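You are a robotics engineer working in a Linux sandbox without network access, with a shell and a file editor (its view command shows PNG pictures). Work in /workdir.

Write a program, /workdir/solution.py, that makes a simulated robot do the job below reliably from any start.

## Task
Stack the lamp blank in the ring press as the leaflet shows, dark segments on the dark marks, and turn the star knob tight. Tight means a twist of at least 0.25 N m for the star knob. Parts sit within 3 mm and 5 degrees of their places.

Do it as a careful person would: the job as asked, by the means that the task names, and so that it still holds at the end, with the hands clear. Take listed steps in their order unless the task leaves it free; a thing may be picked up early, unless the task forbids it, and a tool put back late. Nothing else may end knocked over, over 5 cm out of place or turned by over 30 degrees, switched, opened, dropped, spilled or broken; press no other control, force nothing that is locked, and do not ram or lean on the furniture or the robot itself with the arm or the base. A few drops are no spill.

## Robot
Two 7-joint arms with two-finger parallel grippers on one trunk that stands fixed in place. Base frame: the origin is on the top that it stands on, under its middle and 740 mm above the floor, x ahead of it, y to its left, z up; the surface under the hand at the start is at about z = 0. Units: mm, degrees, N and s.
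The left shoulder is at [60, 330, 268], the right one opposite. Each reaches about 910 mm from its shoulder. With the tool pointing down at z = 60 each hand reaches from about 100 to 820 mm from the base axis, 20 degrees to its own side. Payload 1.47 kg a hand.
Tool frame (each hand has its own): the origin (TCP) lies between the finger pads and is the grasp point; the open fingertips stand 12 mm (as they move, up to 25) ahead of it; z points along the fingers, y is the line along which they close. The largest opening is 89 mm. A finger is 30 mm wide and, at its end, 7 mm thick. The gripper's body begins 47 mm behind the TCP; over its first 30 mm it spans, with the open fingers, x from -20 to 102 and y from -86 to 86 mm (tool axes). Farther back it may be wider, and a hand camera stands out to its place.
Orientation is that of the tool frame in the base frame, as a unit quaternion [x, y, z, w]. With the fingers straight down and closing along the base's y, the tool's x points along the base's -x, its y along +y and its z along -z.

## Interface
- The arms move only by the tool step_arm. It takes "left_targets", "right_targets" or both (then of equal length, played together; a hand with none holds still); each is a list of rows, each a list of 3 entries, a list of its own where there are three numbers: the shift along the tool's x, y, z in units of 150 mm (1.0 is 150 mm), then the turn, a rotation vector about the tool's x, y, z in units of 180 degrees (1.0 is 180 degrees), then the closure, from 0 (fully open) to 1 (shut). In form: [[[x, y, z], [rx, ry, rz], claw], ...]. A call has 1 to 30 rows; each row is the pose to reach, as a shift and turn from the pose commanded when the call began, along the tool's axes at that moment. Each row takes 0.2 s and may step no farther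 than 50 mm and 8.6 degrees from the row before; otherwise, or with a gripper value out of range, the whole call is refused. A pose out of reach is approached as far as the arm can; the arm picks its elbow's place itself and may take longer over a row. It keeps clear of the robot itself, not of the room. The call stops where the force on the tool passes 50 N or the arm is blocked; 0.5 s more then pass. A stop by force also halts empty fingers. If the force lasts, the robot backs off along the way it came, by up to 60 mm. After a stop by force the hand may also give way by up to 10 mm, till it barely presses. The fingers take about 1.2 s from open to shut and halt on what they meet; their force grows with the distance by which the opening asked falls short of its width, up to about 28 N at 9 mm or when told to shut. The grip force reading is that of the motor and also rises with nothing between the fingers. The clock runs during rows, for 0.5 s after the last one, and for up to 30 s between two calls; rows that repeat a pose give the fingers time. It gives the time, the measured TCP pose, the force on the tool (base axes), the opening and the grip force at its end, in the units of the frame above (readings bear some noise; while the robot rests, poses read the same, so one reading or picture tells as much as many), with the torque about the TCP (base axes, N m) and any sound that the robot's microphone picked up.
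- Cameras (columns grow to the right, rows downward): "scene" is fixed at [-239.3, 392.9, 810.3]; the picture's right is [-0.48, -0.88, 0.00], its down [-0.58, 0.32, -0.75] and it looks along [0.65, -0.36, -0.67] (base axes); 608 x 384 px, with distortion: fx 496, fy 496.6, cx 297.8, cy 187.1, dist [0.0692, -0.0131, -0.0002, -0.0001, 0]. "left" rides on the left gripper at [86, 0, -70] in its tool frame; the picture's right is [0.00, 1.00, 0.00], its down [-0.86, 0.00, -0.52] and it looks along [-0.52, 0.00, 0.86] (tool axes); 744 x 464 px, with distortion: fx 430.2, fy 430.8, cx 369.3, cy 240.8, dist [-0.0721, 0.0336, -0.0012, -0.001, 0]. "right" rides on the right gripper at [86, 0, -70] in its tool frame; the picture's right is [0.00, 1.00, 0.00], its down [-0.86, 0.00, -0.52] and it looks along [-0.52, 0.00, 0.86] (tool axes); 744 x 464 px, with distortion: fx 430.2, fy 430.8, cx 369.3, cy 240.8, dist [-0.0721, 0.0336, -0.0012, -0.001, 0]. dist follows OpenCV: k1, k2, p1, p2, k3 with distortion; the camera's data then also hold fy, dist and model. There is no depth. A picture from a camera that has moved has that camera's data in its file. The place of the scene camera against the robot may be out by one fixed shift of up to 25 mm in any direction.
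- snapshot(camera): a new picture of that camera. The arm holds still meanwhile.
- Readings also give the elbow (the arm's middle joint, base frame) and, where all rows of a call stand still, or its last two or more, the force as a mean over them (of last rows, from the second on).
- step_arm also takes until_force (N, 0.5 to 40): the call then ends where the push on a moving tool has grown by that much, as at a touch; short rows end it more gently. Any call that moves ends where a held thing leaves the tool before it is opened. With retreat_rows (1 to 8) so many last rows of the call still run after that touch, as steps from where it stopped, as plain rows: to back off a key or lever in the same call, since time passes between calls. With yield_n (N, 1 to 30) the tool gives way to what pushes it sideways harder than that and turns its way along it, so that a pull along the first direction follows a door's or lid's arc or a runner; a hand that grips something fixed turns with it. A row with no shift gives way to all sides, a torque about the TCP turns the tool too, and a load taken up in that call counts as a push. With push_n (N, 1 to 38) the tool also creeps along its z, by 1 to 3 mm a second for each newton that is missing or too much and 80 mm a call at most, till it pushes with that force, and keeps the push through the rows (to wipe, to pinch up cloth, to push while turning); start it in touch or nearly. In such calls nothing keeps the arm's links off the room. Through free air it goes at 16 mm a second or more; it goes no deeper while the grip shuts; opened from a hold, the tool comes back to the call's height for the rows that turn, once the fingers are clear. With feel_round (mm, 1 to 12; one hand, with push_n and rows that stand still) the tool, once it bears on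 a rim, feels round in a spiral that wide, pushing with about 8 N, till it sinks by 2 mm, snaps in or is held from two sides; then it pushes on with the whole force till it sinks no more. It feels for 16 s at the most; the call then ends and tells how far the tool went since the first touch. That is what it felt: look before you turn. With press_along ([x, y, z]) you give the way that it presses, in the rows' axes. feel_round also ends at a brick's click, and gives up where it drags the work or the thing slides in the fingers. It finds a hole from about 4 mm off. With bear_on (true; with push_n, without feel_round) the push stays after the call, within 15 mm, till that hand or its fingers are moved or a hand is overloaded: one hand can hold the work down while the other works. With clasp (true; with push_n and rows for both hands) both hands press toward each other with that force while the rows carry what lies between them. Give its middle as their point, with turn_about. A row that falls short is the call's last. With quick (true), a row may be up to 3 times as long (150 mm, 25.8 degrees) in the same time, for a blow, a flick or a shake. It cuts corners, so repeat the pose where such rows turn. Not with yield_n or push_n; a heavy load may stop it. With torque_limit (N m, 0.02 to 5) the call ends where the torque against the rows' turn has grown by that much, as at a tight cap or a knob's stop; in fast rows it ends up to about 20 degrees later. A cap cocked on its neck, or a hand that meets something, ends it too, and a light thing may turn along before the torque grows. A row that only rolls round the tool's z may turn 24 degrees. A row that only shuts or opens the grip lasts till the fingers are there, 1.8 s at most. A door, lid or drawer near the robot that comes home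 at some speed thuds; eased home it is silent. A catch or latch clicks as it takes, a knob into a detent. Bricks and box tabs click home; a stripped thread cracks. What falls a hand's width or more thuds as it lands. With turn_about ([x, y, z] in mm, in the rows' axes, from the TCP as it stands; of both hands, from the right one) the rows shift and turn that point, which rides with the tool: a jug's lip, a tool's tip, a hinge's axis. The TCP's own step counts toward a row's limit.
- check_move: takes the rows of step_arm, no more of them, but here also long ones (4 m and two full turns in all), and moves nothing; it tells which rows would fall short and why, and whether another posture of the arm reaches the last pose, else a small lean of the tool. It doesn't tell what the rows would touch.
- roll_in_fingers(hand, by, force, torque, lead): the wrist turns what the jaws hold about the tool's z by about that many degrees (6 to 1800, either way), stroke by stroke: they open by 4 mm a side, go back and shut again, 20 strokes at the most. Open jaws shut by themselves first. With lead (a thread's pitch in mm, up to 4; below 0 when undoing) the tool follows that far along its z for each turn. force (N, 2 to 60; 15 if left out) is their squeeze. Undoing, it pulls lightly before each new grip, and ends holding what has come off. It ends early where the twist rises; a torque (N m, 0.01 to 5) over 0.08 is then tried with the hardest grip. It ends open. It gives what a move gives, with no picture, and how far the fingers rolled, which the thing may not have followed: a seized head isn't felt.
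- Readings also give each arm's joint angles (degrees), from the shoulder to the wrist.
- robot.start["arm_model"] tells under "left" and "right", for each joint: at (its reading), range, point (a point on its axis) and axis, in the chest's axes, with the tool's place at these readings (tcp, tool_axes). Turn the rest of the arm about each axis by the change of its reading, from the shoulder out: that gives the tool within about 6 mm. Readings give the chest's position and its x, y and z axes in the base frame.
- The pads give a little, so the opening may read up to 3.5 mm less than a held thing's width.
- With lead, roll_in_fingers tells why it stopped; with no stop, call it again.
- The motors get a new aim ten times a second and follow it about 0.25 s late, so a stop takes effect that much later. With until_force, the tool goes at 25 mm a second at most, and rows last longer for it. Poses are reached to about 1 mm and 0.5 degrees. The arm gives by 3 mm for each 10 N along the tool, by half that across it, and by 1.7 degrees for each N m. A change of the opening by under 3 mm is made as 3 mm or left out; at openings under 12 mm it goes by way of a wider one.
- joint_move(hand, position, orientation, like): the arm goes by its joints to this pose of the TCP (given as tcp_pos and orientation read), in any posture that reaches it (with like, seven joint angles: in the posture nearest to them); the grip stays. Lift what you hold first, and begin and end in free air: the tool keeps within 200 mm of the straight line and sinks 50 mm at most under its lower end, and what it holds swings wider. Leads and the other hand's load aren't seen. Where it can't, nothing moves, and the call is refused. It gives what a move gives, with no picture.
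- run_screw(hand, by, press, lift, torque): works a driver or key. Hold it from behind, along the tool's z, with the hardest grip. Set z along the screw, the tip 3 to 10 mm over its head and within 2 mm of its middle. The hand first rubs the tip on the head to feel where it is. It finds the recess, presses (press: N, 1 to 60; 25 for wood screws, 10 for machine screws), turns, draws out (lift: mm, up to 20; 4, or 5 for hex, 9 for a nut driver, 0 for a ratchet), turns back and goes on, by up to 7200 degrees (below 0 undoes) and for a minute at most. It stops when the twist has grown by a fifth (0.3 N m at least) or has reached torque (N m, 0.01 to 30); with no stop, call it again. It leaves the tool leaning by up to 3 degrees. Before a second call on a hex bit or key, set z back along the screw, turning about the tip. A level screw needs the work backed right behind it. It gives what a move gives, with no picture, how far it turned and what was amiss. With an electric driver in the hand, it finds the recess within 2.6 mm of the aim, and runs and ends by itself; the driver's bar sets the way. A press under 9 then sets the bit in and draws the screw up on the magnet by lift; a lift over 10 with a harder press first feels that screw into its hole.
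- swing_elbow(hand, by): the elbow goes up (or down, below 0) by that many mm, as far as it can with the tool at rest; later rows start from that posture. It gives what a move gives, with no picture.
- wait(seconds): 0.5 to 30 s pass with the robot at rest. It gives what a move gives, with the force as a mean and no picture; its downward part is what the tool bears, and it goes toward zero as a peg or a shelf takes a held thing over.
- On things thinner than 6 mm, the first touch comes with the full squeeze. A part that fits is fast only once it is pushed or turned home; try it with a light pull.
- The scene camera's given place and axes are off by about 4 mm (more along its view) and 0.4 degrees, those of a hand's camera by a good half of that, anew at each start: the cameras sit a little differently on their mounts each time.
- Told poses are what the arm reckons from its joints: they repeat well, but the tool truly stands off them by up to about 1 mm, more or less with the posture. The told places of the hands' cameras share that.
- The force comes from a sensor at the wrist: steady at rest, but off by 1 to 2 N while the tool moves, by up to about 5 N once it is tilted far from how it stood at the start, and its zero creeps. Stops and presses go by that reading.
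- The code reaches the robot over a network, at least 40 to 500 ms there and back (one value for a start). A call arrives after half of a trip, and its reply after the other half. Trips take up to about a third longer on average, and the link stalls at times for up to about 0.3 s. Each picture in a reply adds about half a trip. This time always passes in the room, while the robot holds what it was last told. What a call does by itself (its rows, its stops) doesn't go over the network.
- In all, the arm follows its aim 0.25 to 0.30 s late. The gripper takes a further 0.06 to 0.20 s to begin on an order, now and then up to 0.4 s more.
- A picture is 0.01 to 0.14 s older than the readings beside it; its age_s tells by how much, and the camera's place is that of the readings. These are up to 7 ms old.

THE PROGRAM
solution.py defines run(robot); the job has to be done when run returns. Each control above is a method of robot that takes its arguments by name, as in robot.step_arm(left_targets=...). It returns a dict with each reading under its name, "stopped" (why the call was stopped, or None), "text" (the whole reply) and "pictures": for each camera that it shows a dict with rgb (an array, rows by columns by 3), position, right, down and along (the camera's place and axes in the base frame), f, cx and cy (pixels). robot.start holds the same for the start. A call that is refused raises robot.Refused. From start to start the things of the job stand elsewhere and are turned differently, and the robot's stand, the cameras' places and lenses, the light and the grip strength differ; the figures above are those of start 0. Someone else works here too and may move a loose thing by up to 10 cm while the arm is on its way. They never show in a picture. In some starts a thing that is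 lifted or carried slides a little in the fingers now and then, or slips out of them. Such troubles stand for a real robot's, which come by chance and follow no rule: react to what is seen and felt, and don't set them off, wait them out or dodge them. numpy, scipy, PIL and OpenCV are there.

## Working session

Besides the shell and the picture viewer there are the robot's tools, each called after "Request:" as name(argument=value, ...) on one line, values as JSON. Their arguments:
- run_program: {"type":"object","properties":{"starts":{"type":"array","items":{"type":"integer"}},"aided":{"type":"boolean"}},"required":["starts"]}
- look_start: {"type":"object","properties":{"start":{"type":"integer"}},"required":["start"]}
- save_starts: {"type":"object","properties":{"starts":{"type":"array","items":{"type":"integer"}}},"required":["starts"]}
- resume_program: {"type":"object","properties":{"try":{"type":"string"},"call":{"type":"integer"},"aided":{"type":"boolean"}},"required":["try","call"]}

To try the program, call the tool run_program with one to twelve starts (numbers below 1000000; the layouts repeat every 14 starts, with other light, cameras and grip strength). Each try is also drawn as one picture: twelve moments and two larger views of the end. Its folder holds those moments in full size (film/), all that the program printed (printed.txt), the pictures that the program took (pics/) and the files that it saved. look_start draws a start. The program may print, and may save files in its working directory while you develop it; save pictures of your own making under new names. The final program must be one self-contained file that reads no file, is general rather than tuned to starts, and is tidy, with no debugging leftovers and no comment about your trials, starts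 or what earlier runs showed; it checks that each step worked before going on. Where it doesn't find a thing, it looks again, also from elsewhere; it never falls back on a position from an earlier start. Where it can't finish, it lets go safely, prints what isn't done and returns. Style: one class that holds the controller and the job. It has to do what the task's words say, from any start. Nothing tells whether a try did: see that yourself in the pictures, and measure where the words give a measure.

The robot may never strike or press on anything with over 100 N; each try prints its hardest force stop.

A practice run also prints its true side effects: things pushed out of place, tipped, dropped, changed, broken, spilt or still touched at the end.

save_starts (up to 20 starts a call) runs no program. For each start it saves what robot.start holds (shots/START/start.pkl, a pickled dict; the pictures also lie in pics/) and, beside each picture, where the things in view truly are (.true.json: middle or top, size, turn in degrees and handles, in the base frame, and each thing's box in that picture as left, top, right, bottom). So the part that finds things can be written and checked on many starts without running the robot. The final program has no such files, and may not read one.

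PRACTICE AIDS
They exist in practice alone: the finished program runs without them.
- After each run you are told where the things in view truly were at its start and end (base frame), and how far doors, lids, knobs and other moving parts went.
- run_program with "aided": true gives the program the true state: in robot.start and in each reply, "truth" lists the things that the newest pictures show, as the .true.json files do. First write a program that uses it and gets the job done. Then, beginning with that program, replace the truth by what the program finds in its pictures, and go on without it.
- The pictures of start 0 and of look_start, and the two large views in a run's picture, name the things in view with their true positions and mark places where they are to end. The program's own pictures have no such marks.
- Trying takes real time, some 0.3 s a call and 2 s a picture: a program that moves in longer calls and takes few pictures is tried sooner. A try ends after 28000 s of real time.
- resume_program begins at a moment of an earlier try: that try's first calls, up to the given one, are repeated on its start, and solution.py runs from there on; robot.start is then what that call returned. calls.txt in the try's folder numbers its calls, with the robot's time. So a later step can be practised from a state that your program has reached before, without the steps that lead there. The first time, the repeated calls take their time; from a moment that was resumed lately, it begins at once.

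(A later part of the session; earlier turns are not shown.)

```bash
cd /workdir && cat src/e_plan.py
```

```text
# ---------------------------------------------------------------- keeping clear

HOVER = 62.0
JOINT_WEIGHT = np.array([1.0, 1.2, 0.8, 0.8, 0.45, 0.5, 0.25])
TABLE = solid(pose((0, 0, -500)), (3000, 3000, 500))
CEILING = solid(pose((0, 0, 1350)), (3000, 3000, 500))


def hand_balls(opening):
    """Balls that cover a gripper and its camera, as rows of centre (tool axes) and radius."""
    side = np.array([(0, 24, -126, 42), (3, 27, -75, 42), (0, opening / 2 + 28, -52, 26), (0, opening / 2 + 10, -20, 23),
                     (0, opening / 2 + 5, fingertip(opening) - 12, 20)])
    return np.vstack([side, side * (1, -1, 1, 1), [(-32, 0, -100, 42), (89, 0, -83, 27), (56, 0, -110, 29)]])


def load_balls(bodies):
    """Balls that cover held solids, which are given in tool axes."""
    rows = []
    for body in bodies:
        half = body.half + (body.radius, body.radius, 0)
        counts = np.ceil(half / 22).astype(int)
        cells = (np.indices(counts).reshape(3, -1).T * 2 + 1 - counts) * half / counts
        cells = cells[gap_to(solid(np.eye(4), body.half, body.radius), cells) < 2]
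        rows.append(np.c_[carry(body.frame, cells), np.full(len(cells), 0.8 * norm(half / counts))])
    return np.vstack(rows + [np.zeros((0, 4))])


def hand_points(opening):
    """Points that cover the surface of a gripper and its camera, in tool axes."""
    points = []
    for low, high in finger_boxes(opening) + BODY_BOXES:
        lines = [np.linspace(a, b, int((b - a) / 9) + 2) for a, b in zip(low, high)]
        grid = np.stack(np.meshgrid(*lines), -1).reshape(-1, 3)
        points.append(grid[((grid == low) | (grid == high)).any(1)])
    return np.vstack(points)


def part_points(kind):
    return np.vstack([edges_of(outline, z, 6)[:, :3] for outline, bottom, top in prisms(kind) for z in (bottom, top)]
                     + [at_height(outline, top) for outline, _, top in prisms(kind)])


def all_balls(hand, joints, carried):
    """Centres and radii of the balls of an arm and of those that it carries."""
    origins, axes = link_frames(hand, joints)
    centres = origins[..., None, 6, :] + np.einsum('...ij,nj->...ni', axes[..., 6, :, :], carried[:, :3])
    return np.concatenate([arm_balls(hand, joints), centres], -2), np.r_[ARM_BALLS[:, 4], carried[:, 3]]


def make_gauge(hand, keep_off, carried, other=None):
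    """A function that tells, for sets of joint angles, by how much each ball is farther than need be from each
    obstacle. keep_off lists (solid, distance); other holds the balls of the other arm."""
    links = np.r_[BALL_LINK, np.full(len(carried), 6)]
    moving = np.arange(len(links)) > 3
    one, two = np.nonzero((links[:, None] < 2) & (links > 3) | (links[:, None] == 3) & (links == 6))

    def gauge(joints):
        centres, radii = all_balls(hand, np.atleast_2d(joints), carried)
        slack = [norm(centres[:, one] - centres[:, two]) - radii[one] - radii[two] - 8]
        centres, radii = centres[:, moving], radii[moving]
        slack += [gap_to(body, centres) - radii - distance for body, distance in keep_off]
        if other is not None:
            slack.append((norm(centres[:, :, None] - other[0][3:]) - other[1][3:]).min(2) - radii - 28)
        return np.concatenate(slack, 1)
    return gauge


def joint_distance(one, other):
    return norm((np.asarray(one) - other) * JOINT_WEIGHT)


def nearness(one, other):
    """1 for the same posture, falling to 0 for quite different ones."""
    return np.exp(-(joint_distance(one, other) / 28) ** 2)


def strain(joints):
    """A cost for joints near their stops and for an arm near full stretch."""
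    room = np.minimum(joints - JOINT_RANGE[:, 0], JOINT_RANGE[:, 1] - joints)
    return (np.maximum(32 - room, 0) ** 2).sum(-1) / 12 + np.maximum(50 - joints[..., 3], 0) ** 2 / 10


def find_path(gauge, start, goals, random, rounds=500):
    """Joint angles that lead by straight steps from start to one of the goals, or None.

    What is too near an obstacle at either end may stay that near, but come no nearer.
    """
    floor = np.minimum(0, np.minimum(gauge(start)[0], gauge(goals).min(0)) - 1.5)

    def free_part(a, b):
        line = np.linspace(a, b, int(joint_distance(a, b) / 1.5) + 2)[1:]
        blocked = np.flatnonzero((gauge(line) < floor).any(1))
        return line if len(blocked) == 0 else line[:max(blocked[0] - 1, 0)], len(blocked) == 0

    def grow(tree, target):
        near = tree[int(np.argmin(joint_distance([path[-1] for path in tree], target)))]
        line, whole = free_part(near[-1], target)
        if len(line):
            tree.append(near + [line[-1]])
        return len(line) > 0, whole

    for goal in goals:
        if free_part(start, goal)[1]:
            return [start, goal]
    trees = [[[start]], [[goal] for goal in goals]]
    for k in range(rounds):
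        between = start + (goals[random.integers(len(goals))] - start) * random.random()
        target = between + random.normal(size=7) * min(8 + 0.25 * k, 70) / JOINT_WEIGHT ** 0.5
        one, other = trees[k % 2], trees[1 - k % 2]
        if grow(one, np.clip(target, JOINT_RANGE[:, 0] + 12, JOINT_RANGE[:, 1] - 12))[0] and grow(other, one[-1][-1])[1]:
            path = trees[0][-1] + trees[1][-1][-2::-1]
            break
    else:
        return None
    for _ in range(40):
        if len(path) > 2:
            i, j = sorted(random.choice(len(path) - 1, 2, replace=False))
            a, b = (path[n] + (path[n + 1] - path[n]) * random.random() for n in (i, j))
            if free_part(a, b)[1]:
                path = path[:i + 1] + [a, b] + path[j + 1:]
    short = [0]
    while short[-1] < len(path) - 1:
        short.append(next(j for j in range(len(path) - 1, short[-1], -1)
                          if j == short[-1] + 1 or free_part(path[short[-1]], path[j])[1]))
    return [path[n] for n in short]


def lowered(hand, joints, in_tool, z):
    """The nearest posture in which a load hangs level with its foot at z, over the same place; else the same one."""
    load = tool_pose(hand, joints) @ in_tool
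    tipping = np.cross(load[:3, 2], (0, 0, 1))
    tool = pose((*load[:2, 3], z), Rotation.from_rotvec(tipping).as_matrix() @ load[:3, :3]) @ inverse(in_tool)
    near = np.vstack([postures(hand, tool, joints[6] + np.arange(-30, 31, 2.0), 12), np.full(7, 1e3)])
    distances = joint_distance(near, joints)
    return near[distances.argmin()] if distances.min() < 70 else joints


def low_path(hand, gauge, path, in_tool):
    """Bends a path so that its load stays level and low, as far as that leaves the path free."""
    points = [path[0]]
    for start, end in zip(path, path[1:]):
        length = norm(np.diff(link_frames(hand, np.linspace(start, end, 20))[0][:, 6], axis=0)).sum()
        points += list(np.linspace(start, end, int(max(length / 130, joint_distance(start, end) / 45)) + 2)[1:])
    first, last = (tool_pose(hand, joints) @ in_tool for joints in (path[0], path[-1]))
    floor = np.minimum(0, gauge(np.array(points)).min(0) - 3)
    for k in list(range(1, len(points) - 1)) * 2:
        load = tool_pose(hand, points[k]) @ in_tool
        z = max([HOVER + 8] + [end[2, 3] + 40 - apart(load, end) for end in (first, last) if end[2, 3] > 2 * HOVER])
        for height in z + np.array([0, 30, 70, 120]):
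            joints = lowered(hand, points[k], in_tool, height) if height < load[2, 3] + 10 else points[k]
            if (gauge(np.linspace(joints, [points[k - 1], points[k + 1]], 12).reshape(-1, 7)) >= floor).all():
                points[k] = joints
                break
    return points


def hand_gap(tools, points, bodies):
    """The least distance of tool points from solids, on the straight way through some tool poses."""
    cloud = [carry(tools[0], points)]
    for start, end in zip(tools, tools[1:]):
        count = int(norm(end[:3, 3] - start[:3, 3]) / 14) + 1
        cloud += list(np.linspace(carry(start, points), carry(end, points), count + 1)[1:])
    cloud = np.vstack(cloud)
    middle = (cloud.min(0) + cloud.max(0)) / 2
    extent = norm(cloud - middle).max()
    return min([gap_to(body, cloud).min() for body in bodies if gap_to(body, middle) < extent + 20], default=20.0)


# ---------------------------------------------------------------- places to look from

def viewing_pose(target, yaw, lean, distance):
    """A tool pose in which the hand's camera looks at a point from a distance."""
    axes = tool_axes(yaw, lean)
    return pose(target - axes @ (distance * CAMERA_AXIS + CAMERA_PLACE), axes)


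def sureness(eye, places):
    """The chance that a part in plain view at each of some places is found."""
    return 0.97 - 0.8 * ramp(norm(places - eye), 400, 900)


def in_sight(tool, places, bodies):
    """For each of some places, the chance that a part there is found from a tool pose, with solids in the way."""
    eye = carry(tool, CAMERA_PLACE)
    x, y, z = ((places - eye) @ tool[:3, :3] @ turn(1, -31.3)).T
    inside = np.flatnonzero((np.abs(y) < 0.75 * z) & (x < 0.45 * z) & (x > -0.3 * z))
    sights = np.linspace(places[inside], eye, 12)[1:]
    free = np.min([gap_to(body, sights).min(0) for body in bodies], 0) > 12
    return np.isin(np.arange(len(places)), inside[free]) * sureness(eye, places)


# ---------------------------------------------------------------- grips

def make_grip(kind, centre, across, width, lean, depth, short=False):
    """A grip that closes along the direction across, with the pads' lowest corner that deep under the part's top.
    Its tool pose is in the part's frame. The middle of what the pads cover lies at centre; in a short grip only their
    front reaches it. Its doubt is a cost for all that makes it less sure."""
    axes, usual = tool_axes(across - 90, lean), min(KINDS[kind].height - 1.8, 15.5)
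    x, back = np.meshgrid(np.linspace(-15, 15, 31), np.arange(41.0))
    pad = np.c_[x.ravel(), 0 * x.ravel(), fingertip(width) - back.ravel()] @ axes.T
    lowest = pad[pad[:, 2].argmin()]
    covered = pad[pad[:, 2] < lowest[2] + depth]
    middle = lowest - 3 * turn(2, across - 90)[:, 0] if short else (covered.min(0) + covered.max(0)) / 2
    doubt = 1.5 * abs(lean - 36) * (kind != 'star knob' or lean != 0) + 40 * (width > KINDS[kind].width) + 30 * short
    return Record(tool=pose((*(centre - middle[:2]), KINDS[kind].height - depth - lowest[2]), axes), width=width,
                  lean=lean, doubt=doubt + 9 * max(usual - depth, 0))


def fitting_grips(kind):
    """The grips with which a part can be put in the press; the hand leans so that it passes the rod."""
    size, middle = KINDS[kind], np.zeros(2)
    if 'segment' in kind:
        return [make_grip(kind, np.array([0, side * aside]), 90 + 90 * side, size.width, lean, depth) for side in (-1, 1)
                for lean, depth, aside in ((36, 15.5, 0), (45, 15.5, 0), (50, 8, 12))]
    if kind == 'star knob':
        return [make_grip(kind, middle, 30, size.width, 0, 16)]
    return [make_grip(kind, middle, 0, size.width, lean, min(size.height - 1.8, 17)) for lean in (41, 50)]


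def fetching_grips(kind):
    """All grips that can move a part about the table, the surest first."""
    size = KINDS[kind]
    holds = [(np.zeros(2), across, size.width) for across in ((30, 0) if kind == 'star knob' else (0,))]
    if 'segment' in kind:
        holds = [(np.array(centre), across + half_turn, width) for half_turn in (0, 180) for centre, across, width in
                 (((0, 0), 0, 30), ((4, 4.6), 67.5, 57.4), ((4, -4.6), 112.5, 57.4), ((13, 0), 90, 62))]
    depths = {min(size.height - 1.8, depth) for depth in (17 if kind == 'shoulder disc' else 20, 13, 7)}
    grips = [make_grip(kind, *hold, lean, depth, short) for hold in holds for lean in (-25, 0, 20, 38, 48, 56, 63)
             for depth in depths for short in (False, True)[:1 + (lean > 30 and depth > 7)]]
    return sorted(grips, key=lambda grip: grip.doubt)


def symmetries(kind, step=20):
    """Turns about the upright that leave a part looking the same."""
    return (0,) if 'segment' in kind else range(0, 360, 60) if kind == 'star knob' else range(0, 360, step)
```

```bash
cd /workdir && cat src/f_job.py
```

```text
# ---------------------------------------------------------------- the job

STROKE = 210.0
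TRAVEL_COST = 0.4


class LampBlankJob:
    """Looks round, plans each move against what it has seen, and builds the stack part by part."""

    def __init__(self, robot):
        self.robot, self.state = robot, robot.start
        self.random = np.random.default_rng(1)
        self.closure = {hand: 0.0 for hand in HANDS}
        self.mounts = {hand: np.zeros(6) for hand in HANDS}
        self.grey = {hand: np.float32(1) for hand in HANDS}
        self.press = self.sides = self.card = self.held = None
        self.loose, self.stack, self.sightings, self.mishaps = [], [], [], []
        self.places, self.unseen, self.tight = np.zeros((0, 3)), np.zeros(0), False

    # ------------------------------------------------------------ readings

    def tool(self, hand):
        return pose(self.state[hand + '_tcp_pos'], Rotation.from_quat(self.state[hand + '_orientation']).as_matrix())

    def joints(self, hand):
        return np.array(self.state[hand + '_joint angles'], float)

    def opening(self, hand):
        return float(self.state[hand + '_opening'])

    def force(self, hand):
        return np.array(self.state[hand + '_wrist_force'], float)

    def wound(self, hand):
        """The last joint's angle, counted as a roll of the tool."""
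        return self.joints(hand)[6] * JOINT_SIGN[hand][6]

    # ------------------------------------------------------------ moving

    def rows_to(self, hand, goals, step):
        """Rows that lead in straight lines through some tool poses."""
        rows, last = [], np.zeros(6)
        for goal in goals:
            move = inverse(self.tool(hand)) @ goal
            end = np.r_[move[:3, 3], Rotation.from_matrix(move[:3, :3]).as_rotvec(degrees=True)]
            count = int(max(norm((end - last)[:3]) / step, norm((end - last)[3:]) / 8)) + 1
            rows += [[list(row[:3] / 150), list(row[3:] / 180), self.closure[hand]]
                     for row in np.linspace(last, end, count + 1)[1:]]
            last = end
        return rows

    def slide(self, hand, *goals, step=25.0, **stops):
        """Moves the tool straight through some poses; tells whether it got there without a stop."""
        self.state = self.robot.step_arm(**{hand + '_targets': self.rows_to(hand, goals, step)[:30]}, **stops)
        return not self.state['stopped'] and norm(self.tool(hand)[:3, 3] - goals[-1][:3, 3]) < 4

    def roll(self, hand, by, step=21.0, **stops):
        """Turns the tool about its own z, which is clockwise where it points down."""
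        angles = np.linspace(0, by, int(abs(by) / step) + 2)[1:]
        rows = [[[0, 0, 0], [0, 0, angle / 180], self.closure[hand]] for angle in angles]
        self.state = self.robot.step_arm(**{hand + '_targets': rows}, **stops)

    def set_jaws(self, hand, opening):
        self.closure[hand] = float(np.clip(1 - opening / FULL_OPENING, 0, 1))
        self.state = self.robot.step_arm(**{hand + '_targets': [[[0, 0, 0], [0, 0, 0], self.closure[hand]]]})

    def swing(self, hand, joints, splits=3):
        """One move by the joints, made in halves if it is refused; tells whether the arm came to stand as planned."""
        goal = tool_pose(hand, joints)
        try:
            self.state = self.robot.joint_move(hand=hand, position=list(goal[:3, 3]), like=list(joints),
                                               orientation=list(Rotation.from_matrix(goal[:3, :3]).as_quat()))
        except self.robot.Refused:
            halfway = (self.joints(hand) + joints) / 2
            return splits > 0 and self.swing(hand, halfway, splits - 1) and self.swing(hand, joints, splits - 1)
        astray = norm(arm_balls(hand, self.joints(hand)) - arm_balls(hand, joints)).max()
        return not self.state['stopped'] and astray < 45 and norm(self.tool(hand)[:3, 3] - goal[:3, 3]) < 5

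    def follow(self, hand, path):
        """Follows a path in pieces so short that the arm's own way between their ends is the planned one."""
        for start, end in zip(path, path[1:]):
            tcp = link_frames(hand, np.linspace(start, end, 20))[0][:, 6]
            pieces = max(np.abs((end - start) / (40, 30, 40, 40, 60, 50, 150)).max(), norm(np.diff(tcp, axis=0)).sum() / 260)
            if not all(self.swing(hand, joints) for joints in np.linspace(start, end, int(pieces) + 2)[1:]):
                return False
        return True

    def travel(self, hand, options):
        """Takes the arm round all obstacles to the best of some postures. Gives its index, or None."""
        penalty = np.zeros(len(options.cost))
        for _ in range(4):
            cost = options.cost + penalty + TRAVEL_COST * joint_distance(options.joints, self.joints(hand))
            best = np.argsort(cost)[:8]
            best = best[cost[best] < cost[best[0]] + 25]
            self.make_way(hand, options.joints[best[:1]])
            gauge = self.gauge(hand)
            best = best[gauge(options.joints[best]).min(1) > -13] if len(best) > 1 else best
            path = find_path(gauge, self.joints(hand), options.joints[best], self.random) if len(best) else None
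            loaded = self.held and self.held.hand == hand
            if path is not None and self.follow(hand, low_path(hand, gauge, path, self.held.frame) if loaded else path):
                return int(np.argmin(joint_distance(options.joints, path[-1])))
            if loaded and not self.holds():
                break
            self.mishaps.append((hand, options.joints[np.argmin(cost)]))
            penalty += 80 * nearness(options.joints, options.joints[np.argmin(cost)])
        return None

    def make_way(self, hand, goals):
        """Folds the other arm away if it stands near the way to some postures."""
        other = HANDS[hand == 'left']
        centres, radii = all_balls(hand, np.linspace(self.joints(hand), goals, 6), self.carried(hand))

        def room_left(joints):
            """The room beside the other arm's outer links along the way, and beside its shoulder at the end."""
            its_centres, its_radii = all_balls(other, joints, self.carried(other))
            room = (norm(centres[..., None, :] - its_centres) - radii[:, None]).min((1, 2)) - its_radii
            return np.r_[room[:, 11:].min(), room[-1, 4:11].min()]

        def crowding(joints):
            return np.maximum((160, 80) - room_left(joints), 0) @ (3, 8)

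        if (room_left(self.joints(other)) < (70, 40)).any():
            rests = self.rests(other)
            cost = rests.cost + np.array([crowding(joints) for joints in rests.joints])
            if cost.min() < crowding(self.joints(other)) - 20:
                cost += TRAVEL_COST * joint_distance(rests.joints, self.joints(other))
                gauge = self.gauge(other)
                for index in np.argsort(cost)[:4]:
                    path = find_path(gauge, self.joints(other), rests.joints[index:index + 1], self.random, 250)
                    if path is not None and self.follow(other, path):
                        break

    def rests(self, hand):
        """Folded postures with the hand well above the table."""
        joints = np.array([(first, second, 0, fourth, 0, sixth, self.joints(hand)[6].clip(-120, 120))
                           for first in range(-150, 151, 15) for second, fourth, sixth in
                           ((-20, 125, 75), (-45, 150, 75), (-5, 115, 70), (-30, 110, 95))], float)
        joints[:, [1, 3, 5]] *= JOINT_SIGN[hand][[1, 3, 5]]
        slack = self.gauge(hand)(joints).min(1)
        return Record(joints=joints, cost=np.maximum(30 - slack, 0) + 1e3 * (slack < -8))

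    # ------------------------------------------------------------ what there is to keep clear of

    def card_bodies(self):
        return [] if self.card is None else card_solids(self.card)

    def stack_bodies(self):
        return [body for part in self.stack for body in part_solids(part.kind, part.frame)]

    def room_bodies(self, hand):
        """Walls and the fixed parts of the robot, each with the distance to keep from it."""
        other = HANDS[hand == 'left']
        fixed = TRUNK + PEDESTALS[other] + PEDESTALS[hand][2:] + [post(*SHOULDER[other][:2], 66, 340, 210)]
        return [(wall, 24) for wall in side_solids(self.press, self.sides)] + [(body, 18) for body in fixed] + [(CEILING, 0)]

    def table_bodies(self):
        """The table, with room for any part that lies on it, and what stands higher on it."""
        x, y = self.press[:2, 3]
        tall = [post(x, y, ROD_RADIUS, ROD_TOP)] + [post(x, y, 84, 45)] * bool(self.stack)
        tall += [body for part in self.stack[8:] for body in part_solids(part.kind, part.frame)]
        return [(TABLE, 42)] + [(body, 15) for body in tall] + [(body, 18) for body in self.card_bodies()]

    def carried(self, hand, held=None):
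        held = held or self.held
        if held and held.hand == hand:
            return np.vstack([hand_balls(held.width), load_balls(part_solids(held.kind, held.frame))])
        return hand_balls(self.opening(hand))

    def gauge(self, hand, planned=None):
        """The gauge for an arm as things stand or, for a planned load, with the other arm out of the way.
        A load also has to stay low, over the table and fairly upright."""
        other, held = HANDS[hand == 'left'], planned or self.held
        gauge = make_gauge(hand, self.room_bodies(hand) + self.table_bodies(), self.carried(hand, held),
                           None if planned else all_balls(other, self.joints(other), self.carried(other)))

        def loaded(joints):
            origins, axes = link_frames(hand, np.atleast_2d(joints))
            return np.c_[gauge(joints), 340 - origins[:, 6, 2], inside_table(self.press, self.sides, origins[:, 6]),
                         300 * (axes[:, 6, 2] @ held.frame[:3, 2] - 0.6)]
        return loaded if held and held.hand == hand else gauge

    # ------------------------------------------------------------ planning

    def approaches(self, hand, ways, opening, bodies, load=(), tolls=None):
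        """The postures from which the hand can follow one of some ways, each a list of tool poses, with their costs.
        The ways may have tolls, which add to these."""
        carried = np.vstack([hand_balls(opening), load_balls(load)])
        room = make_gauge(hand, self.room_bodies(hand), carried)
        above, low = (make_gauge(hand, self.table_bodies(), balls) for balls in (carried, carried[:0]))
        points, found = hand_points(opening), []
        for index, tools in enumerate(ways):
            last = postures(hand, tools[-1])
            gap = hand_gap(tools, points, bodies) if len(last) else 0
            joints = postures(hand, tools[0])[::2] if gap > 2.5 else []
            if len(joints) == 0:
                continue
            chain, slack = joints, np.minimum(room(joints).min(1), above(joints).min(1) + 30)
            usable, cost = above(joints).min(1) > -11, strain(joints) + 4 * max(9 - gap, 0)
            cost += 0 if tolls is None else tolls[index]
            for tool in tools[1:]:
                following = np.vstack([postures(hand, tool), np.full(7, 1e3)])
                jumps = joint_distance(chain[:, None], following)
                chain, usable = following[jumps.argmin(1)], usable & (jumps.min(1) < 40)
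                slack = np.minimum(slack, np.minimum(room(chain).min(1), low(chain).min(1) + 6))
                cost += strain(chain) / (len(tools) - 1) + 2 * np.maximum(jumps.min(1) - 18, 0)
            cost += np.maximum(30 - slack, 0) ** 2 / 12
            cost += sum(60 * nearness(joints, shunned) for whose, shunned in self.mishaps if whose == hand)
            found += [(cost[k], index, joints[k]) for k in np.argsort(cost) if usable[k] and slack[k] > -8][:40]
        found = sorted(found, key=lambda item: item[0])[:360]
        if not found:
            return None
        cost, index, joints = map(np.array, zip(*found))
        return Record(cost=cost, index=index, joints=joints)

    def neighbours(self, but=None):
        """The solids that a hand near the table has to miss."""
        parts = [body for part in self.loose if part is not but for body in part_solids(part.kind, part.frame)]
        grown = [solid(body.frame, body.half + 5, body.radius) for body in self.card_bodies()]
        return parts + grown + press_solids(self.press) + PEDESTALS['left'] + PEDESTALS['right'] + HULLS + TRUNK[:2]

    def seats(self, kind):
        """The free places of a kind of part in the press."""
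        if 'segment' not in kind:
            top = self.stack[-1].frame[2, 3] + KINDS[self.stack[-1].kind].height
            return [raised(self.press, top)]
        seats = [self.press @ flat_pose(0, 0, 90 * k + 45 * (kind == 'pale segment')) @ pose((SLOT_RADIUS, 0, PLATE_TOP))
                 for k in range(4)]
        return [seat for seat in seats if all(apart(seat, part.frame) > 20 for part in self.stack)]

    @staticmethod
    def ways_in(kind, seat):
        """Lists of poses through which a part can go to its seat; it is aimed from the second.
        Segments come in from outside over the fence, so that they wedge their neighbours apart; where room is short
        out there, they lean in a little."""
        if 'segment' in kind:
            return [[seat @ pose((x, 0, z), turn(1, -tip)) for x, z in ((start, 80), (out, 46), (out, 8), (0, 8), (0, 0))]
                    for start, out, tip in ((28, 6, 0), (8, 6, 0), (3, 3, 3.5))]
        return [[raised(seat, ROD_TOP + above - seat[2, 3]) for above in (45, 20)] + [seat]]

    def plan_put(self, hand, kind, in_tool, width, spot=None):
        """Options for taking a held part to a spot on the table or, with none given, to a seat in the press."""
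        places = [place @ flat_pose(0, 0, yaw) for place in (self.seats(kind) if spot is None else [spot])
                  for yaw in (range(0, 360, 20) if kind == 'star knob' else symmetries(kind))]
        if spot is None:
            ways = [way for place in places for way in self.ways_in(kind, place)]
            bodies = [body for body in self.neighbours() if body.frame[2, 3] + body.half[2] > FENCE_TOP + 1]
        else:
            ways, bodies = [[raised(place, HOVER), place] for place in places], self.neighbours() + self.stack_bodies()
        options = self.approaches(hand, [[frame @ inverse(in_tool) for frame in way] for way in ways], width + 2,
                                  bodies, part_solids(kind, in_tool), [12 * tilt_of(way[-1]) for way in ways])
        return options and Record(**vars(options), ways=ways)

    def plan_grip(self, hand, part, grip):
        """Options for taking a part with a grip, from straight above if there is room, else along the fingers."""
        tools = [part.frame @ flat_pose(0, 0, yaw) @ grip.tool for yaw in symmetries(part.kind)]
        tools = [tool for tool in tools if len(postures(hand, tool))]
        bodies, points = self.neighbours(part) + self.stack_bodies(), part_points(part.kind)
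        real = [body for body in bodies if not any(body is hull for hull in HULLS)]
        least = min(hand_gap([part.frame], points, real) - 0.5, 5)
        for play, slant in ((18, 0), (9, 0), (18, 1), (9, 1)) if tools else ():
            aways = [np.array([*(slant * -tool[:2, 2] * HOVER), HOVER]) for tool in tools]
            ways = [[shifted(tool, away), tool] for tool, away in zip(tools, aways)
                    if hand_gap([part.frame, shifted(part.frame, away)], points, real) > least]
            options = self.approaches(hand, ways, grip.width + play, bodies)
            if options:
                options.cost += 40 * (play < 18) + 20 * slant + grip.doubt
                return Record(**vars(options), ways=ways, hand=hand, part=part, grip=grip, play=play, spot=None)
        return None

    def best_plan(self, pairs, limit=np.inf):
        """The cheapest of some pairs of a pick and a put that have a free way between them and cost less than limit.
        The pick's costs then include what follows."""
        choices = [Record(pick=pick, put=put, first=TRAVEL_COST * joint_distance(pick.joints, self.joints(pick.hand))[:, None],
                          cost=pick.cost[:, None] + put.cost + TRAVEL_COST * joint_distance(pick.joints[:, None], put.joints))
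                   for pick, put in pairs if pick and put]
        for _ in range(6 * bool(choices)):
            choice = min(choices, key=lambda choice: (choice.first + choice.cost).min())
            pick, put, totals = choice.pick, choice.put, choice.first + choice.cost
            i, j = np.unravel_index(totals.argmin(), totals.shape)
            if totals[i, j] > limit:
                break
            load = Record(hand=pick.hand, kind=pick.part.kind, frame=inverse(pick.grip.tool), width=pick.grip.width)
            path = find_path(self.gauge(pick.hand, load), pick.joints[i], put.joints[j:j + 1], self.random, 150)
            like_pick = nearness(pick.joints, pick.joints[i])
            if path is not None:
                return Record(**{**vars(pick), 'cost': choice.cost.min(1) + 200 * (like_pick < 0.2)}, total=totals[i, j])
            choice.cost += 400 * np.outer(like_pick, nearness(put.joints, put.joints[j])) ** 0.25
        return None

    def plan_transfer(self, parts):
        """How to bring one of some like parts into the press: straight or, where that is awkward, by way of a spot
        where it is gripped anew."""
        kind = parts[0].kind
        puts = [(hand, grip, self.plan_put(hand, kind, inverse(grip.tool), grip.width))
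                for hand in HANDS for grip in fitting_grips(kind)]
        puts = [entry for entry in puts if entry[2]]
        if not puts:
            return None
        best = self.best_plan((self.plan_grip(hand, part, grip), put) for part in parts for hand, grip, put in puts)
        least = min(put.cost.min() + grip.doubt for _, grip, put in puts)
        for part in parts:
            if best is None or best.total > least + 190:
                best = self.plan_fetch(part, puts, least, np.inf if best is None else best.total - 30) or best
        return best

    def plan_fetch(self, part, puts, least, limit):
        """A plan that takes a part to a spot from which it goes into the press at not much over the least cost."""
        picks = (self.plan_grip(hand, part, grip) for grip in fetching_grips(part.kind) for hand in HANDS)
        picks = sorted(islice(filter(None, picks), 12), key=lambda pick: pick.cost.min())[:5]
        if not picks or picks[0].cost.min() + least > limit:
            return None
        others, self.loose, plan = self.loose, [other for other in self.loose if other is not part], None
        for k, spot in enumerate(self.spots(part, {hand for hand, _, _ in puts}, picks[0].hand)):
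            there = Record(kind=part.kind, frame=spot)
            onward = self.best_plan(((self.plan_grip(hand, there, grip), put) for hand, grip, put in puts), least + 130 + 2 * k)
            plan = onward and self.best_plan(((pick, self.plan_put(pick.hand, part.kind, inverse(pick.grip.tool),
                                                                   pick.grip.width, spot)) for pick in picks))
            if plan:
                plan.spot, plan.total = spot, plan.total + onward.cost.min()
                break
        self.loose = others
        return plan if plan and plan.total < limit else None

    def spots(self, part, takers, bringer):
        """Free places on the table, those first that both arms concerned reach with ease."""
        points = level_grid(flat_pose(300, 0), 600, 30, 10).reshape(-1, 3)
        size = norm(prisms(part.kind)[0][0]).max()
        bodies = self.neighbours(part) + TRUNK
        room = np.min([gap_to(body, points) for body in bodies] + [inside_table(self.press, self.sides, points) - 40], 0) - size

        def unease(hand):
            return np.maximum(np.abs(norm(points[:, :2] - SHOULDER[hand][:2]) - 470) - 90, 0)

        cost = np.min([unease(hand) for hand in takers], 0) + unease(bringer) + 2 * np.maximum(90 - room, 0)
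        cost += 0.1 * norm(points - self.press[:3, 3]) + 1e4 * (room < 15)
        cost += 30 * (norm(points[:, None] - self.places[self.unseen > 0.5]) < size + 30).sum(1)
        chosen = []
        for point in points[np.argsort(cost)[:int((cost < 1e4).sum())]]:
            if len(chosen) < 20 and all(norm(point - other) > 70 for other in chosen):
                chosen.append(point)
        return [flat_pose(*point[:2], yaw) for point in chosen
                for yaw in (range(0, 360, 45) if 'segment' in part.kind else (0,))]
```

```bash
cd /workdir && cat src/g_work.py
```

```text
    # ------------------------------------------------------------ looking

    def look(self, hand, picture=None):
        """A new view from a hand's camera, with balanced colours and the robot masked out."""
        view = make_view(picture or self.robot.snapshot(camera=hand)['pictures'][hand], hand, self.tool(hand))
        view.frame = view.told @ twist_pose(self.mounts[hand])
        view.rgb /= self.grey[hand]
        hide_robot(view, *({one: reading(one) for one in HANDS} for reading in (self.joints, self.tool, self.opening)))
        return view

    def look_round(self):
        """Four views from each hand; only the last joint turns, since the room isn't known yet."""
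        views = []
        for hand in HANDS:
            joints = self.joints(hand)
            views.append(self.look(hand))
            for roll in sorted(wrap(joints[6] + np.array([90, 180, 270])), key=lambda angle: abs(angle - joints[6])):
                self.swing(hand, np.r_[joints[:6], np.clip(roll, -155, 155)])
                views.append(self.look(hand))
            grey = table_grey(views[-4:])
            self.grey[hand] = self.grey[hand] * grey
            for view in views[-4:]:
                view.rgb /= grey
        return views

    def survey(self):
        """Finds the press, calibrates the cameras on it, and finds the leaflet, the walls and the parts.
        Tells whether the press was found."""
        for _ in range(3):
            views = self.look_round()
            press = find_press(views)
            if press is not None:
                break
            for hand in HANDS:
                self.slide(hand, raised(self.tool(hand), 60), until_force=8)
        else:
            return False
        masks = [mask_without(view, press_solids(press)[2:]) for view in views]
        press, self.mounts = fit_mounts(views, masks, press, self.opening('left'))
        self.press = raised(press, -press[2, 3])
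        self.card = find_card(views, [mask_without(view, press_solids(self.press)) for view in views])
        masks = [mask_without(view, press_solids(self.press) + self.card_bodies(), 6) for view in views]
        self.sides = find_table(views, masks, self.press)
        self.places = self.open_places()
        self.unseen = np.ones(len(self.places))
        self.take_stock(views)
        return True

    def open_places(self):
        """A grid over all of the table where a part could lie."""
        points = level_grid(self.press, 900, 30, 10).reshape(-1, 3)
        bodies = press_solids(self.press) + self.card_bodies() + PEDESTALS['left'] + PEDESTALS['right'] + TRUNK
        room = np.min([gap_to(body, points) for body in bodies] + [inside_table(self.press, self.sides, points)], 0)
        reach = np.min([norm(points[:, :2] - SHOULDER[hand][:2]) for hand in HANDS], 0)
        return points[(room > 12) & (reach < 900)]

    def take_stock(self, views):
        """Brings the list of loose parts up to date with what some views show."""
        hidden = press_solids(self.press) + self.stack_bodies() + self.card_bodies()
        masks = [table_mask(view, mask_without(view, hidden, 3), self.press, self.sides) for view in views]
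        if self.held:
            blank_part(views, masks, self.held.kind, self.tool(self.held.hand) @ self.held.frame, 12)
        probes = self.places[:, None] + box_corners((-22, -22, -10), (22, 22, 16))
        for view, mask in zip(views, masks):
            shown = ramp((sample(mask, project(view, probes)) > 0).mean(1), 0.6, 0.9)
            self.unseen *= 1 - shown * sureness(view.frame[:3, 3], self.places)
        for part in sorted(self.loose, key=lambda part: norm(part.frame[:3, 3] - views[0].frame[:3, 3])):
            self.check_part(part, views[0], masks[0])
            if any(part is other for other in self.loose):
                blank_part(views, masks, part.kind, part.frame, 4)
        for part in find_parts(views, masks):
            if all(apart(part.frame, other.frame) > 28 for other in self.loose):
                part.seen_from, part.seen_in = min(norm(view.frame[:3, 3] - part.frame[:3, 3]) for view in views), views[0].told
                self.loose.append(part)

    def check_part(self, part, view, mask):
        """Corrects a loose part's place by a view, or forgets the part if the view shows that it is gone."""
        shown, distance = share_shown(view, mask, part.kind, part.frame), norm(view.frame[:3, 3] - part.frame[:3, 3])
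        if shown > 0.45 and distance < 520:
            found = find_again(view, mask, part)
            if found and (distance < max(part.seen_from, 260) or apart(found.frame, part.frame) > 6):
                part.frame, part.seen_from, part.seen_in = found.frame, distance, view.told
            elif not found and shown > 0.9 and distance < 400:
                self.forget(part)

    def forget(self, part):
        self.loose = [other for other in self.loose if other is not part]
        self.suspect(part.frame[:3, 3], 170)

    def suspect(self, place, radius):
        """Marks the table round a place as to be looked at again."""
        self.unseen = np.maximum(self.unseen, 20 * np.exp(-2 * norm(self.places[:, :2] - place[:2]) / (0.6 * radius)))

    def search(self):
        """Takes the look that is likeliest to show a missing part, by what hasn't been seen well of the table."""
        odds = self.unseen * np.exp(-(norm(self.places - self.press[:3, 3]) / 500) ** 2)
        crowd, targets = np.exp(-(norm(self.places[:, None] - self.places) / 120) ** 2) @ odds, []
        for _ in range(4):
            targets.append(self.places[crowd.argmax()])
            crowd *= norm(self.places - targets[-1]) > 220
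        tools = [viewing_pose(target, yaw, lean, 330) for target in targets for lean in (5, 31, 55)
                 for yaw in np.arange(self.random.uniform(0, 30), 360, 30)]
        bodies = TRUNK + PEDESTALS['left'] + PEDESTALS['right'] + self.card_bodies() + self.stack_bodies()
        shown = np.array([in_sight(tool, self.places, bodies) for tool in tools])
        index, view = self.look_from(tools, 500 * (1 - shown @ odds / (shown @ odds).max()))
        if view is not None:
            self.take_stock([view])
        self.unseen *= 1 - 0.6 * shown[np.argmax(shown @ odds) if view is None else index]

    def look_from(self, tools, tolls):
        """Looks with either hand from the best of some tool poses. Gives its index and the view, or None for both."""
        plans = []
        for hand in HANDS:
            options = self.approaches(hand, [[tool] for tool in tools], self.opening(hand), [], tolls=tolls)
            if options:
                sights = np.array([carry(tools[k], CAMERA_PLACE + np.outer(range(90, 331, 40), CAMERA_AXIS)) for k in options.index])
                gaps = norm(sights[:, :, None] - arm_balls(hand, options.joints)[:, None]) - ARM_BALLS[:, 4]
                options.cost += 3 * np.maximum(60 - gaps.min((1, 2)), 0)
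                plans.append(((options.cost + TRAVEL_COST * joint_distance(options.joints, self.joints(hand))).min(), hand, options))
        for _, hand, options in sorted(plans, key=lambda plan: plan[0]):
            index = self.travel(hand, options)
            if index is not None:
                return options.index[index], self.look(hand)
        return None, None

    # ------------------------------------------------------------ handling parts

    def holds(self):
        return -5 < self.opening(self.held.hand) - self.held.width < 3

    def touch_down(self, hand, goal, force=4.0):
        """Lowers the tool to a little under a pose, the last of the way slowly, till it touches.
        Gives how far above the pose it stopped."""
        if self.tool(hand)[2, 3] < goal[2, 3] + 13 or self.slide(hand, raised(goal, 11), step=4, until_force=force + 4):
            self.slide(hand, raised(goal, -3.5), step=1.2, until_force=force)
        return self.tool(hand)[2, 3] - goal[2, 3]

    def feel_round(self, hand, width):
        """Lets the held part, which bears on a rim, feel for its way down."""
        rows = [[[0, 0, 0], [0, 0, 0], self.closure[hand]]] * 5
        self.state = self.robot.step_arm(**{hand + '_targets': rows}, push_n=8, feel_round=width,
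                                         press_along=list(-self.tool(hand)[2, :3]))

    def lift_to(self, hand, z):
        self.slide(hand, raised(self.tool(hand), z - self.tool(hand)[2, 3]), step=12)

    def pick(self, plan):
        """Takes a part as planned, after a last look at it; tells whether the hand holds it."""
        hand, part, grip = plan.hand, plan.part, plan.grip
        self.set_jaws(hand, grip.width + plan.play)
        index = self.travel(hand, plan)
        if index is None:
            return False
        away = np.subtract(*plan.ways[plan.index[index]])[:3, 3]
        view = self.look(hand)
        self.take_stock([view])
        if part.seen_in is not view.told:
            self.forget(part)
            return False
        hover = self.tool(hand)
        tool = min((part.frame @ flat_pose(0, 0, yaw) @ grip.tool for yaw in symmetries(part.kind, 2)),
                   key=lambda tool: turn_between(tool, hover))
        bodies = self.neighbours(part) + self.stack_bodies()
        if apart(shifted(tool, away), hover) > 18 or turn_between(tool, hover) > 14 or hand_gap(
                [hover, shifted(tool, 0.65 * away), tool], hand_points(self.opening(hand)), bodies) < 1:
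            return False
        posture = self.joints(hand)
        self.slide(hand, shifted(tool, 0.65 * away))
        if self.slide(hand, tool, step=4, until_force=6):
            self.set_jaws(hand, 0)
            self.held = Record(hand=hand, kind=part.kind, frame=inverse(self.tool(hand)) @ part.frame, width=grip.width)
            self.held.frame[1, 3] = inverse(grip.tool)[1, 3]
            self.held.first = self.held.frame
            if self.holds():
                self.loose = [other for other in self.loose if other is not part]
            else:
                self.held = None
                self.set_jaws(hand, grip.width + plan.play)
        self.slide(hand, shifted(tool, away), step=12)
        if self.held is None:
            self.mishaps.append((hand, posture))
        return self.held is not None and self.check_hold() is not None

    def check_hold(self):
        """Looks how the held part lies in the fingers. Gives the view, or None if the part is gone."""
        if not self.holds():
            return self.lose()
        view = self.look(self.held.hand)
        frame = fit_hold(view, self.held.kind, self.held.frame)
        self.held.frame = self.held.frame if frame is None else frame
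        return view

    def lose(self):
        """Notes that the held part has left the fingers."""
        hand, self.held = self.held.hand, None
        self.suspect(self.tool(hand)[:3, 3], 250)
        self.set_jaws(hand, 60)

    def sight_press(self, view):
        """The press as a near view shows it, which is what counts for a part seen in the same view.
        The mean of these sightings becomes the press's known place."""
        mask = mask_without(view, press_solids(self.press)[2:])
        blank_part([view], [mask], self.held.kind, self.tool(self.held.hand) @ self.held.frame, 6)
        for part in self.stack:
            blank_part([view], [mask], part.kind, part.frame, 5)
        frame, share, count = fit_edges([view], [mask], press_edges(), self.press, ON_TABLE_NEAR, (8, 6, 4, 3, 2, 2))
        if share < 0.5 or count < 25:
            return self.press
        self.sightings.append(frame[:2, 3])
        self.press = flat_pose(*np.median(self.sightings, 0), yaw_of(self.press))
        return frame

    def aim(self, over):
        """Holds the part at a pose and looks, until its hold is known. Gives the last view, or None if it is gone."""
        for _ in range(3):
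            hold = self.held.frame
            self.slide(self.held.hand, over @ inverse(hold))
            view = self.check_hold()
            if view is None or moved_by(hold, self.held.frame) < 3:
                break
        return view

    def seat_segment(self, over_fence, seat):
        """Touches the fence with the held segment, then lowers it into the pocket; it has to sink by the fence's height."""
        hand, rim = self.held.hand, FENCE_TOP - PLATE_TOP
        outside, inside = (raised(frame, seat[2, 3] - frame[2, 3]) @ inverse(self.held.frame) for frame in (over_fence, seat))
        self.slide(hand, raised(outside, 32))
        level = self.touch_down(hand, raised(outside, rim), 3)
        if level > 8:
            return False
        if not self.state['stopped']:
            return self.touch_down(hand, outside) < 2.5
        self.slide(hand, raised(outside, level + rim + 3), raised(inside, level + rim + 3), step=1.5, until_force=8)
        if self.touch_down(hand, raised(inside, level)) > 3 and self.state['stopped']:
            self.feel_round(hand, 3)
        return self.tool(hand)[2, 3] < inside[2, 3] + level + 3

    def find_rod(self, seat, depth):
        """Lowers the held part till the rod stands that deep in its hole; tells whether it does."""
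        hand = self.held.hand
        tip = raised(seat, ROD_TOP - seat[2, 3]) @ inverse(self.held.frame)
        self.slide(hand, raised(tip, 7))
        if not self.slide(hand, raised(tip, -depth - 3), step=1.2, until_force=3):
            self.feel_round(hand, 4)
        return self.tool(hand)[2, 3] < tip[2, 3] - depth

    def thread_on(self, seat):
        """Puts the held part over the rod and lowers it onto the stack."""
        hand = self.held.hand
        if not self.find_rod(seat, 5):
            return False
        z = (seat @ inverse(self.held.frame))[2, 3]
        for _ in range(3):
            if self.touch_down(hand, raised(self.tool(hand), z - self.tool(hand)[2, 3])) < 3.5:
                return True
            self.feel_round(hand, 2)
        return False

    def screw_on(self, seat):
        """Starts the held knob on the rod with one stroke; tells whether it then withstands a light pull."""
        hand = self.held.hand
        self.roll(hand, -STROKE / 2 - self.wound(hand))
        knob = self.tool(hand) @ self.held.frame
        tip = shifted(self.tool(hand), (*seat[:2, 3], ROD_TOP) - knob[:3, 3])
        self.slide(hand, raised(tip, 7))
        if self.touch_down(hand, raised(tip, -4), 3) > 2.7:
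            self.feel_round(hand, 4)
        if abs(self.tool(hand)[2, 3] - tip[2, 3] + 2.5) > 5:
            return False
        self.roll(hand, STROKE, push_n=4)
        z = self.tool(hand)[2, 3]
        self.slide(hand, raised(self.tool(hand), 11), step=0.8, until_force=4)
        return self.tool(hand)[2, 3] < z + 4

    def new_stroke(self, hand, place):
        """Lets go of the knob, winds the hand back by whole faces of the knob and grips again at a place."""
        self.set_jaws(hand, KINDS['star knob'].width + 12)
        self.roll(hand, -30 * round((STROKE / 2 + self.wound(hand)) / 30))
        self.slide(hand, pose(place, tool_axes(yaw_of(self.tool(hand)) + 180)))
        self.set_jaws(hand, 0)

    def tighten(self, hand):
        """Runs the knob down the rod stroke by stroke, and turns it till it resists well over the twist asked.
        Tells whether it does."""
        self.held, place, twists = None, self.tool(hand)[:3, 3], [0.55, 0.55, 0.45, 0.45, 0.35]
        for _ in range(20):
            self.new_stroke(hand, place)
            start = self.wound(hand)
            self.roll(hand, STROKE, torque_limit=0.15)
            place[2] -= THREAD_PITCH * (self.wound(hand) - start) / 360
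            if self.state['stopped'] and twists:
                self.new_stroke(hand, place)
                self.state = self.robot.roll_in_fingers(hand=hand, by=90, torque=twists.pop(0), lead=THREAD_PITCH)
                if 'twist' in (self.state['stopped'] or ''):
                    return True
        return False

    def let_go(self, hand, width, z):
        """Opens the fingers and lifts them to a height."""
        self.held = None
        self.set_jaws(hand, width + 12)
        self.lift_to(hand, z)

    def carry_to(self, spot):
        """Carries the held part over a spot or, with none given, over a seat. Gives its way down from there, or None."""
        options = self.plan_put(self.held.hand, self.held.kind, self.held.frame, self.held.width, spot)
        index = options and self.travel(self.held.hand, options)
        if not self.holds():
            self.lose()
        return None if index is None or not self.held else options.ways[options.index[index]]

    def put_in(self):
        """Takes the held part to its seat; if it doesn't go in, it is still held."""
        hand, kind = self.held.hand, self.held.kind
        way = self.carry_to(None)
        if way is None:
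            return
        back, posture, way = self.tool(hand), self.joints(hand), inverse(self.press) @ np.array(way)
        if kind == 'star knob':
            self.make_way(hand, np.array([np.r_[posture[:6], roll] for roll in (-100, 0, 100)]))
        for attempt in range(3):
            view = self.aim(self.press @ way[1])
            if view is None or moved_by(self.held.first, self.held.frame) > (5 if kind == 'star knob' else 12):
                break
            height, seat = self.tool(hand)[2, 3], levelled(self.press @ way[-1])
            if 'segment' in kind:
                fitted = self.seat_segment(*self.sight_press(view) @ way[[2, -1]])
            else:
                fitted = self.screw_on(seat) if kind == 'star knob' else self.thread_on(seat)
            if not (fitted and self.holds()):
                self.lift_to(hand, height)
            elif self.leave_seated(height, seat, attempt == 0):
                self.stack.append(Record(kind=kind, frame=levelled(self.press @ way[-1])))
                self.mishaps = []
                break
        else:
            self.mishaps.append((hand, posture))
        self.slide(hand, pose(back[:3, 3], self.tool(hand)[:3, :3]))

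    def leave_seated(self, height, seat, look):
        """Lets go of a seated part and lifts the hand to a height; the knob is turned tight first.
        A segment that then isn't seen in its seat is taken up again. Tells whether the part was left."""
        held, hand, grip = self.held, self.held.hand, self.tool(self.held.hand)
        if held.kind == 'star knob':
            self.tight = self.tighten(hand)
        self.let_go(hand, held.width, height)
        if look and 'segment' in held.kind:
            view = self.look(hand)
            if not lies_at(view, mask_without(view, press_solids(self.press)[2:]), held.kind, seat):
                self.slide(hand, grip, step=2, until_force=4)
                self.set_jaws(hand, 0)
                self.held = held
                self.lift_to(hand, height)
        return self.held is None

    def set_down(self, first=None):
        """Puts the held part on the table: at the spot given, else at the first free one that the arm gets to."""
        hand, kind = self.held.hand, self.held.kind
        for spot in [first] * (first is not None) + self.spots(self.held, [hand], hand):
            way = self.carry_to(spot)
            view = way and self.aim(raised(way[-1], 45))
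            if not self.held:
                return
            if not view:
                continue
            self.take_stock([view])
            if hand_gap(way[-1:], part_points(kind), self.neighbours()) > 4:
                height = self.tool(hand)[2, 3] + HOVER - 45
                self.touch_down(hand, way[-1] @ inverse(self.held.frame))
                self.let_go(hand, self.held.width, height)
                self.loose.append(Record(kind=kind, frame=way[-1], seen_from=300, seen_in=None))
                return
        self.touch_down(hand, raised(self.tool(hand), -(self.tool(hand) @ self.held.frame)[2, 3]))
        self.let_go(hand, self.held.width, self.tool(hand)[2, 3] + HOVER)
        self.suspect(self.tool(hand)[:3, 3], 170)

    # ------------------------------------------------------------ the whole job

    def next_part(self):
        """One try at the part that comes next: a look for it, a move to a better spot, or the move into the press."""
        kind = ORDER[len(self.stack)]
        parts = [part for part in self.loose if part.kind == kind]
        plan = self.plan_transfer(parts) if parts else None
        if plan is None:
            for part in parts:
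                self.forget(part)
            return self.search()
        if self.pick(plan) and plan.spot is None:
            self.put_in()
        if self.held:
            self.set_down(plan.spot)

    def build(self):
        """Stacks part after part, till all are in or one has had too many tries."""
        tries = 0
        while len(self.stack) < len(ORDER) and tries < 30:
            count = len(self.stack)
            self.next_part()
            tries = (tries + 1) * (len(self.stack) == count)

    def stand_back(self):
        """Puts down what is still held, and takes the hands away from the press."""
        if self.held:
            self.set_down()
        rod = carry(self.press, (0, 0, ROD_TOP))
        for hand in HANDS:
            if norm(self.tool(hand)[:3, 3] - rod) < 250:
                rests = self.rests(hand)
                rests.cost += np.maximum(300 - norm(link_frames(hand, rests.joints)[0][:, 6] - rod), 0)
                self.travel(hand, rests)

    def run(self):
        if self.survey():
            try:
                self.build()
            except self.robot.Refused as refusal:
                print(f'A move was refused: {refusal}')
            self.stand_back()
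        else:
            print('The ring press was not found.')
        if len(self.stack) < len(ORDER):
            print(f'Not done: {", ".join(ORDER[len(self.stack):])} not stacked, and the star knob not turned tight.')
        else:
            print('Done.' if self.tight else 'Not done: all is stacked, but the star knob is not tight.')


def run(robot):
    LampBlankJob(robot).run()
```

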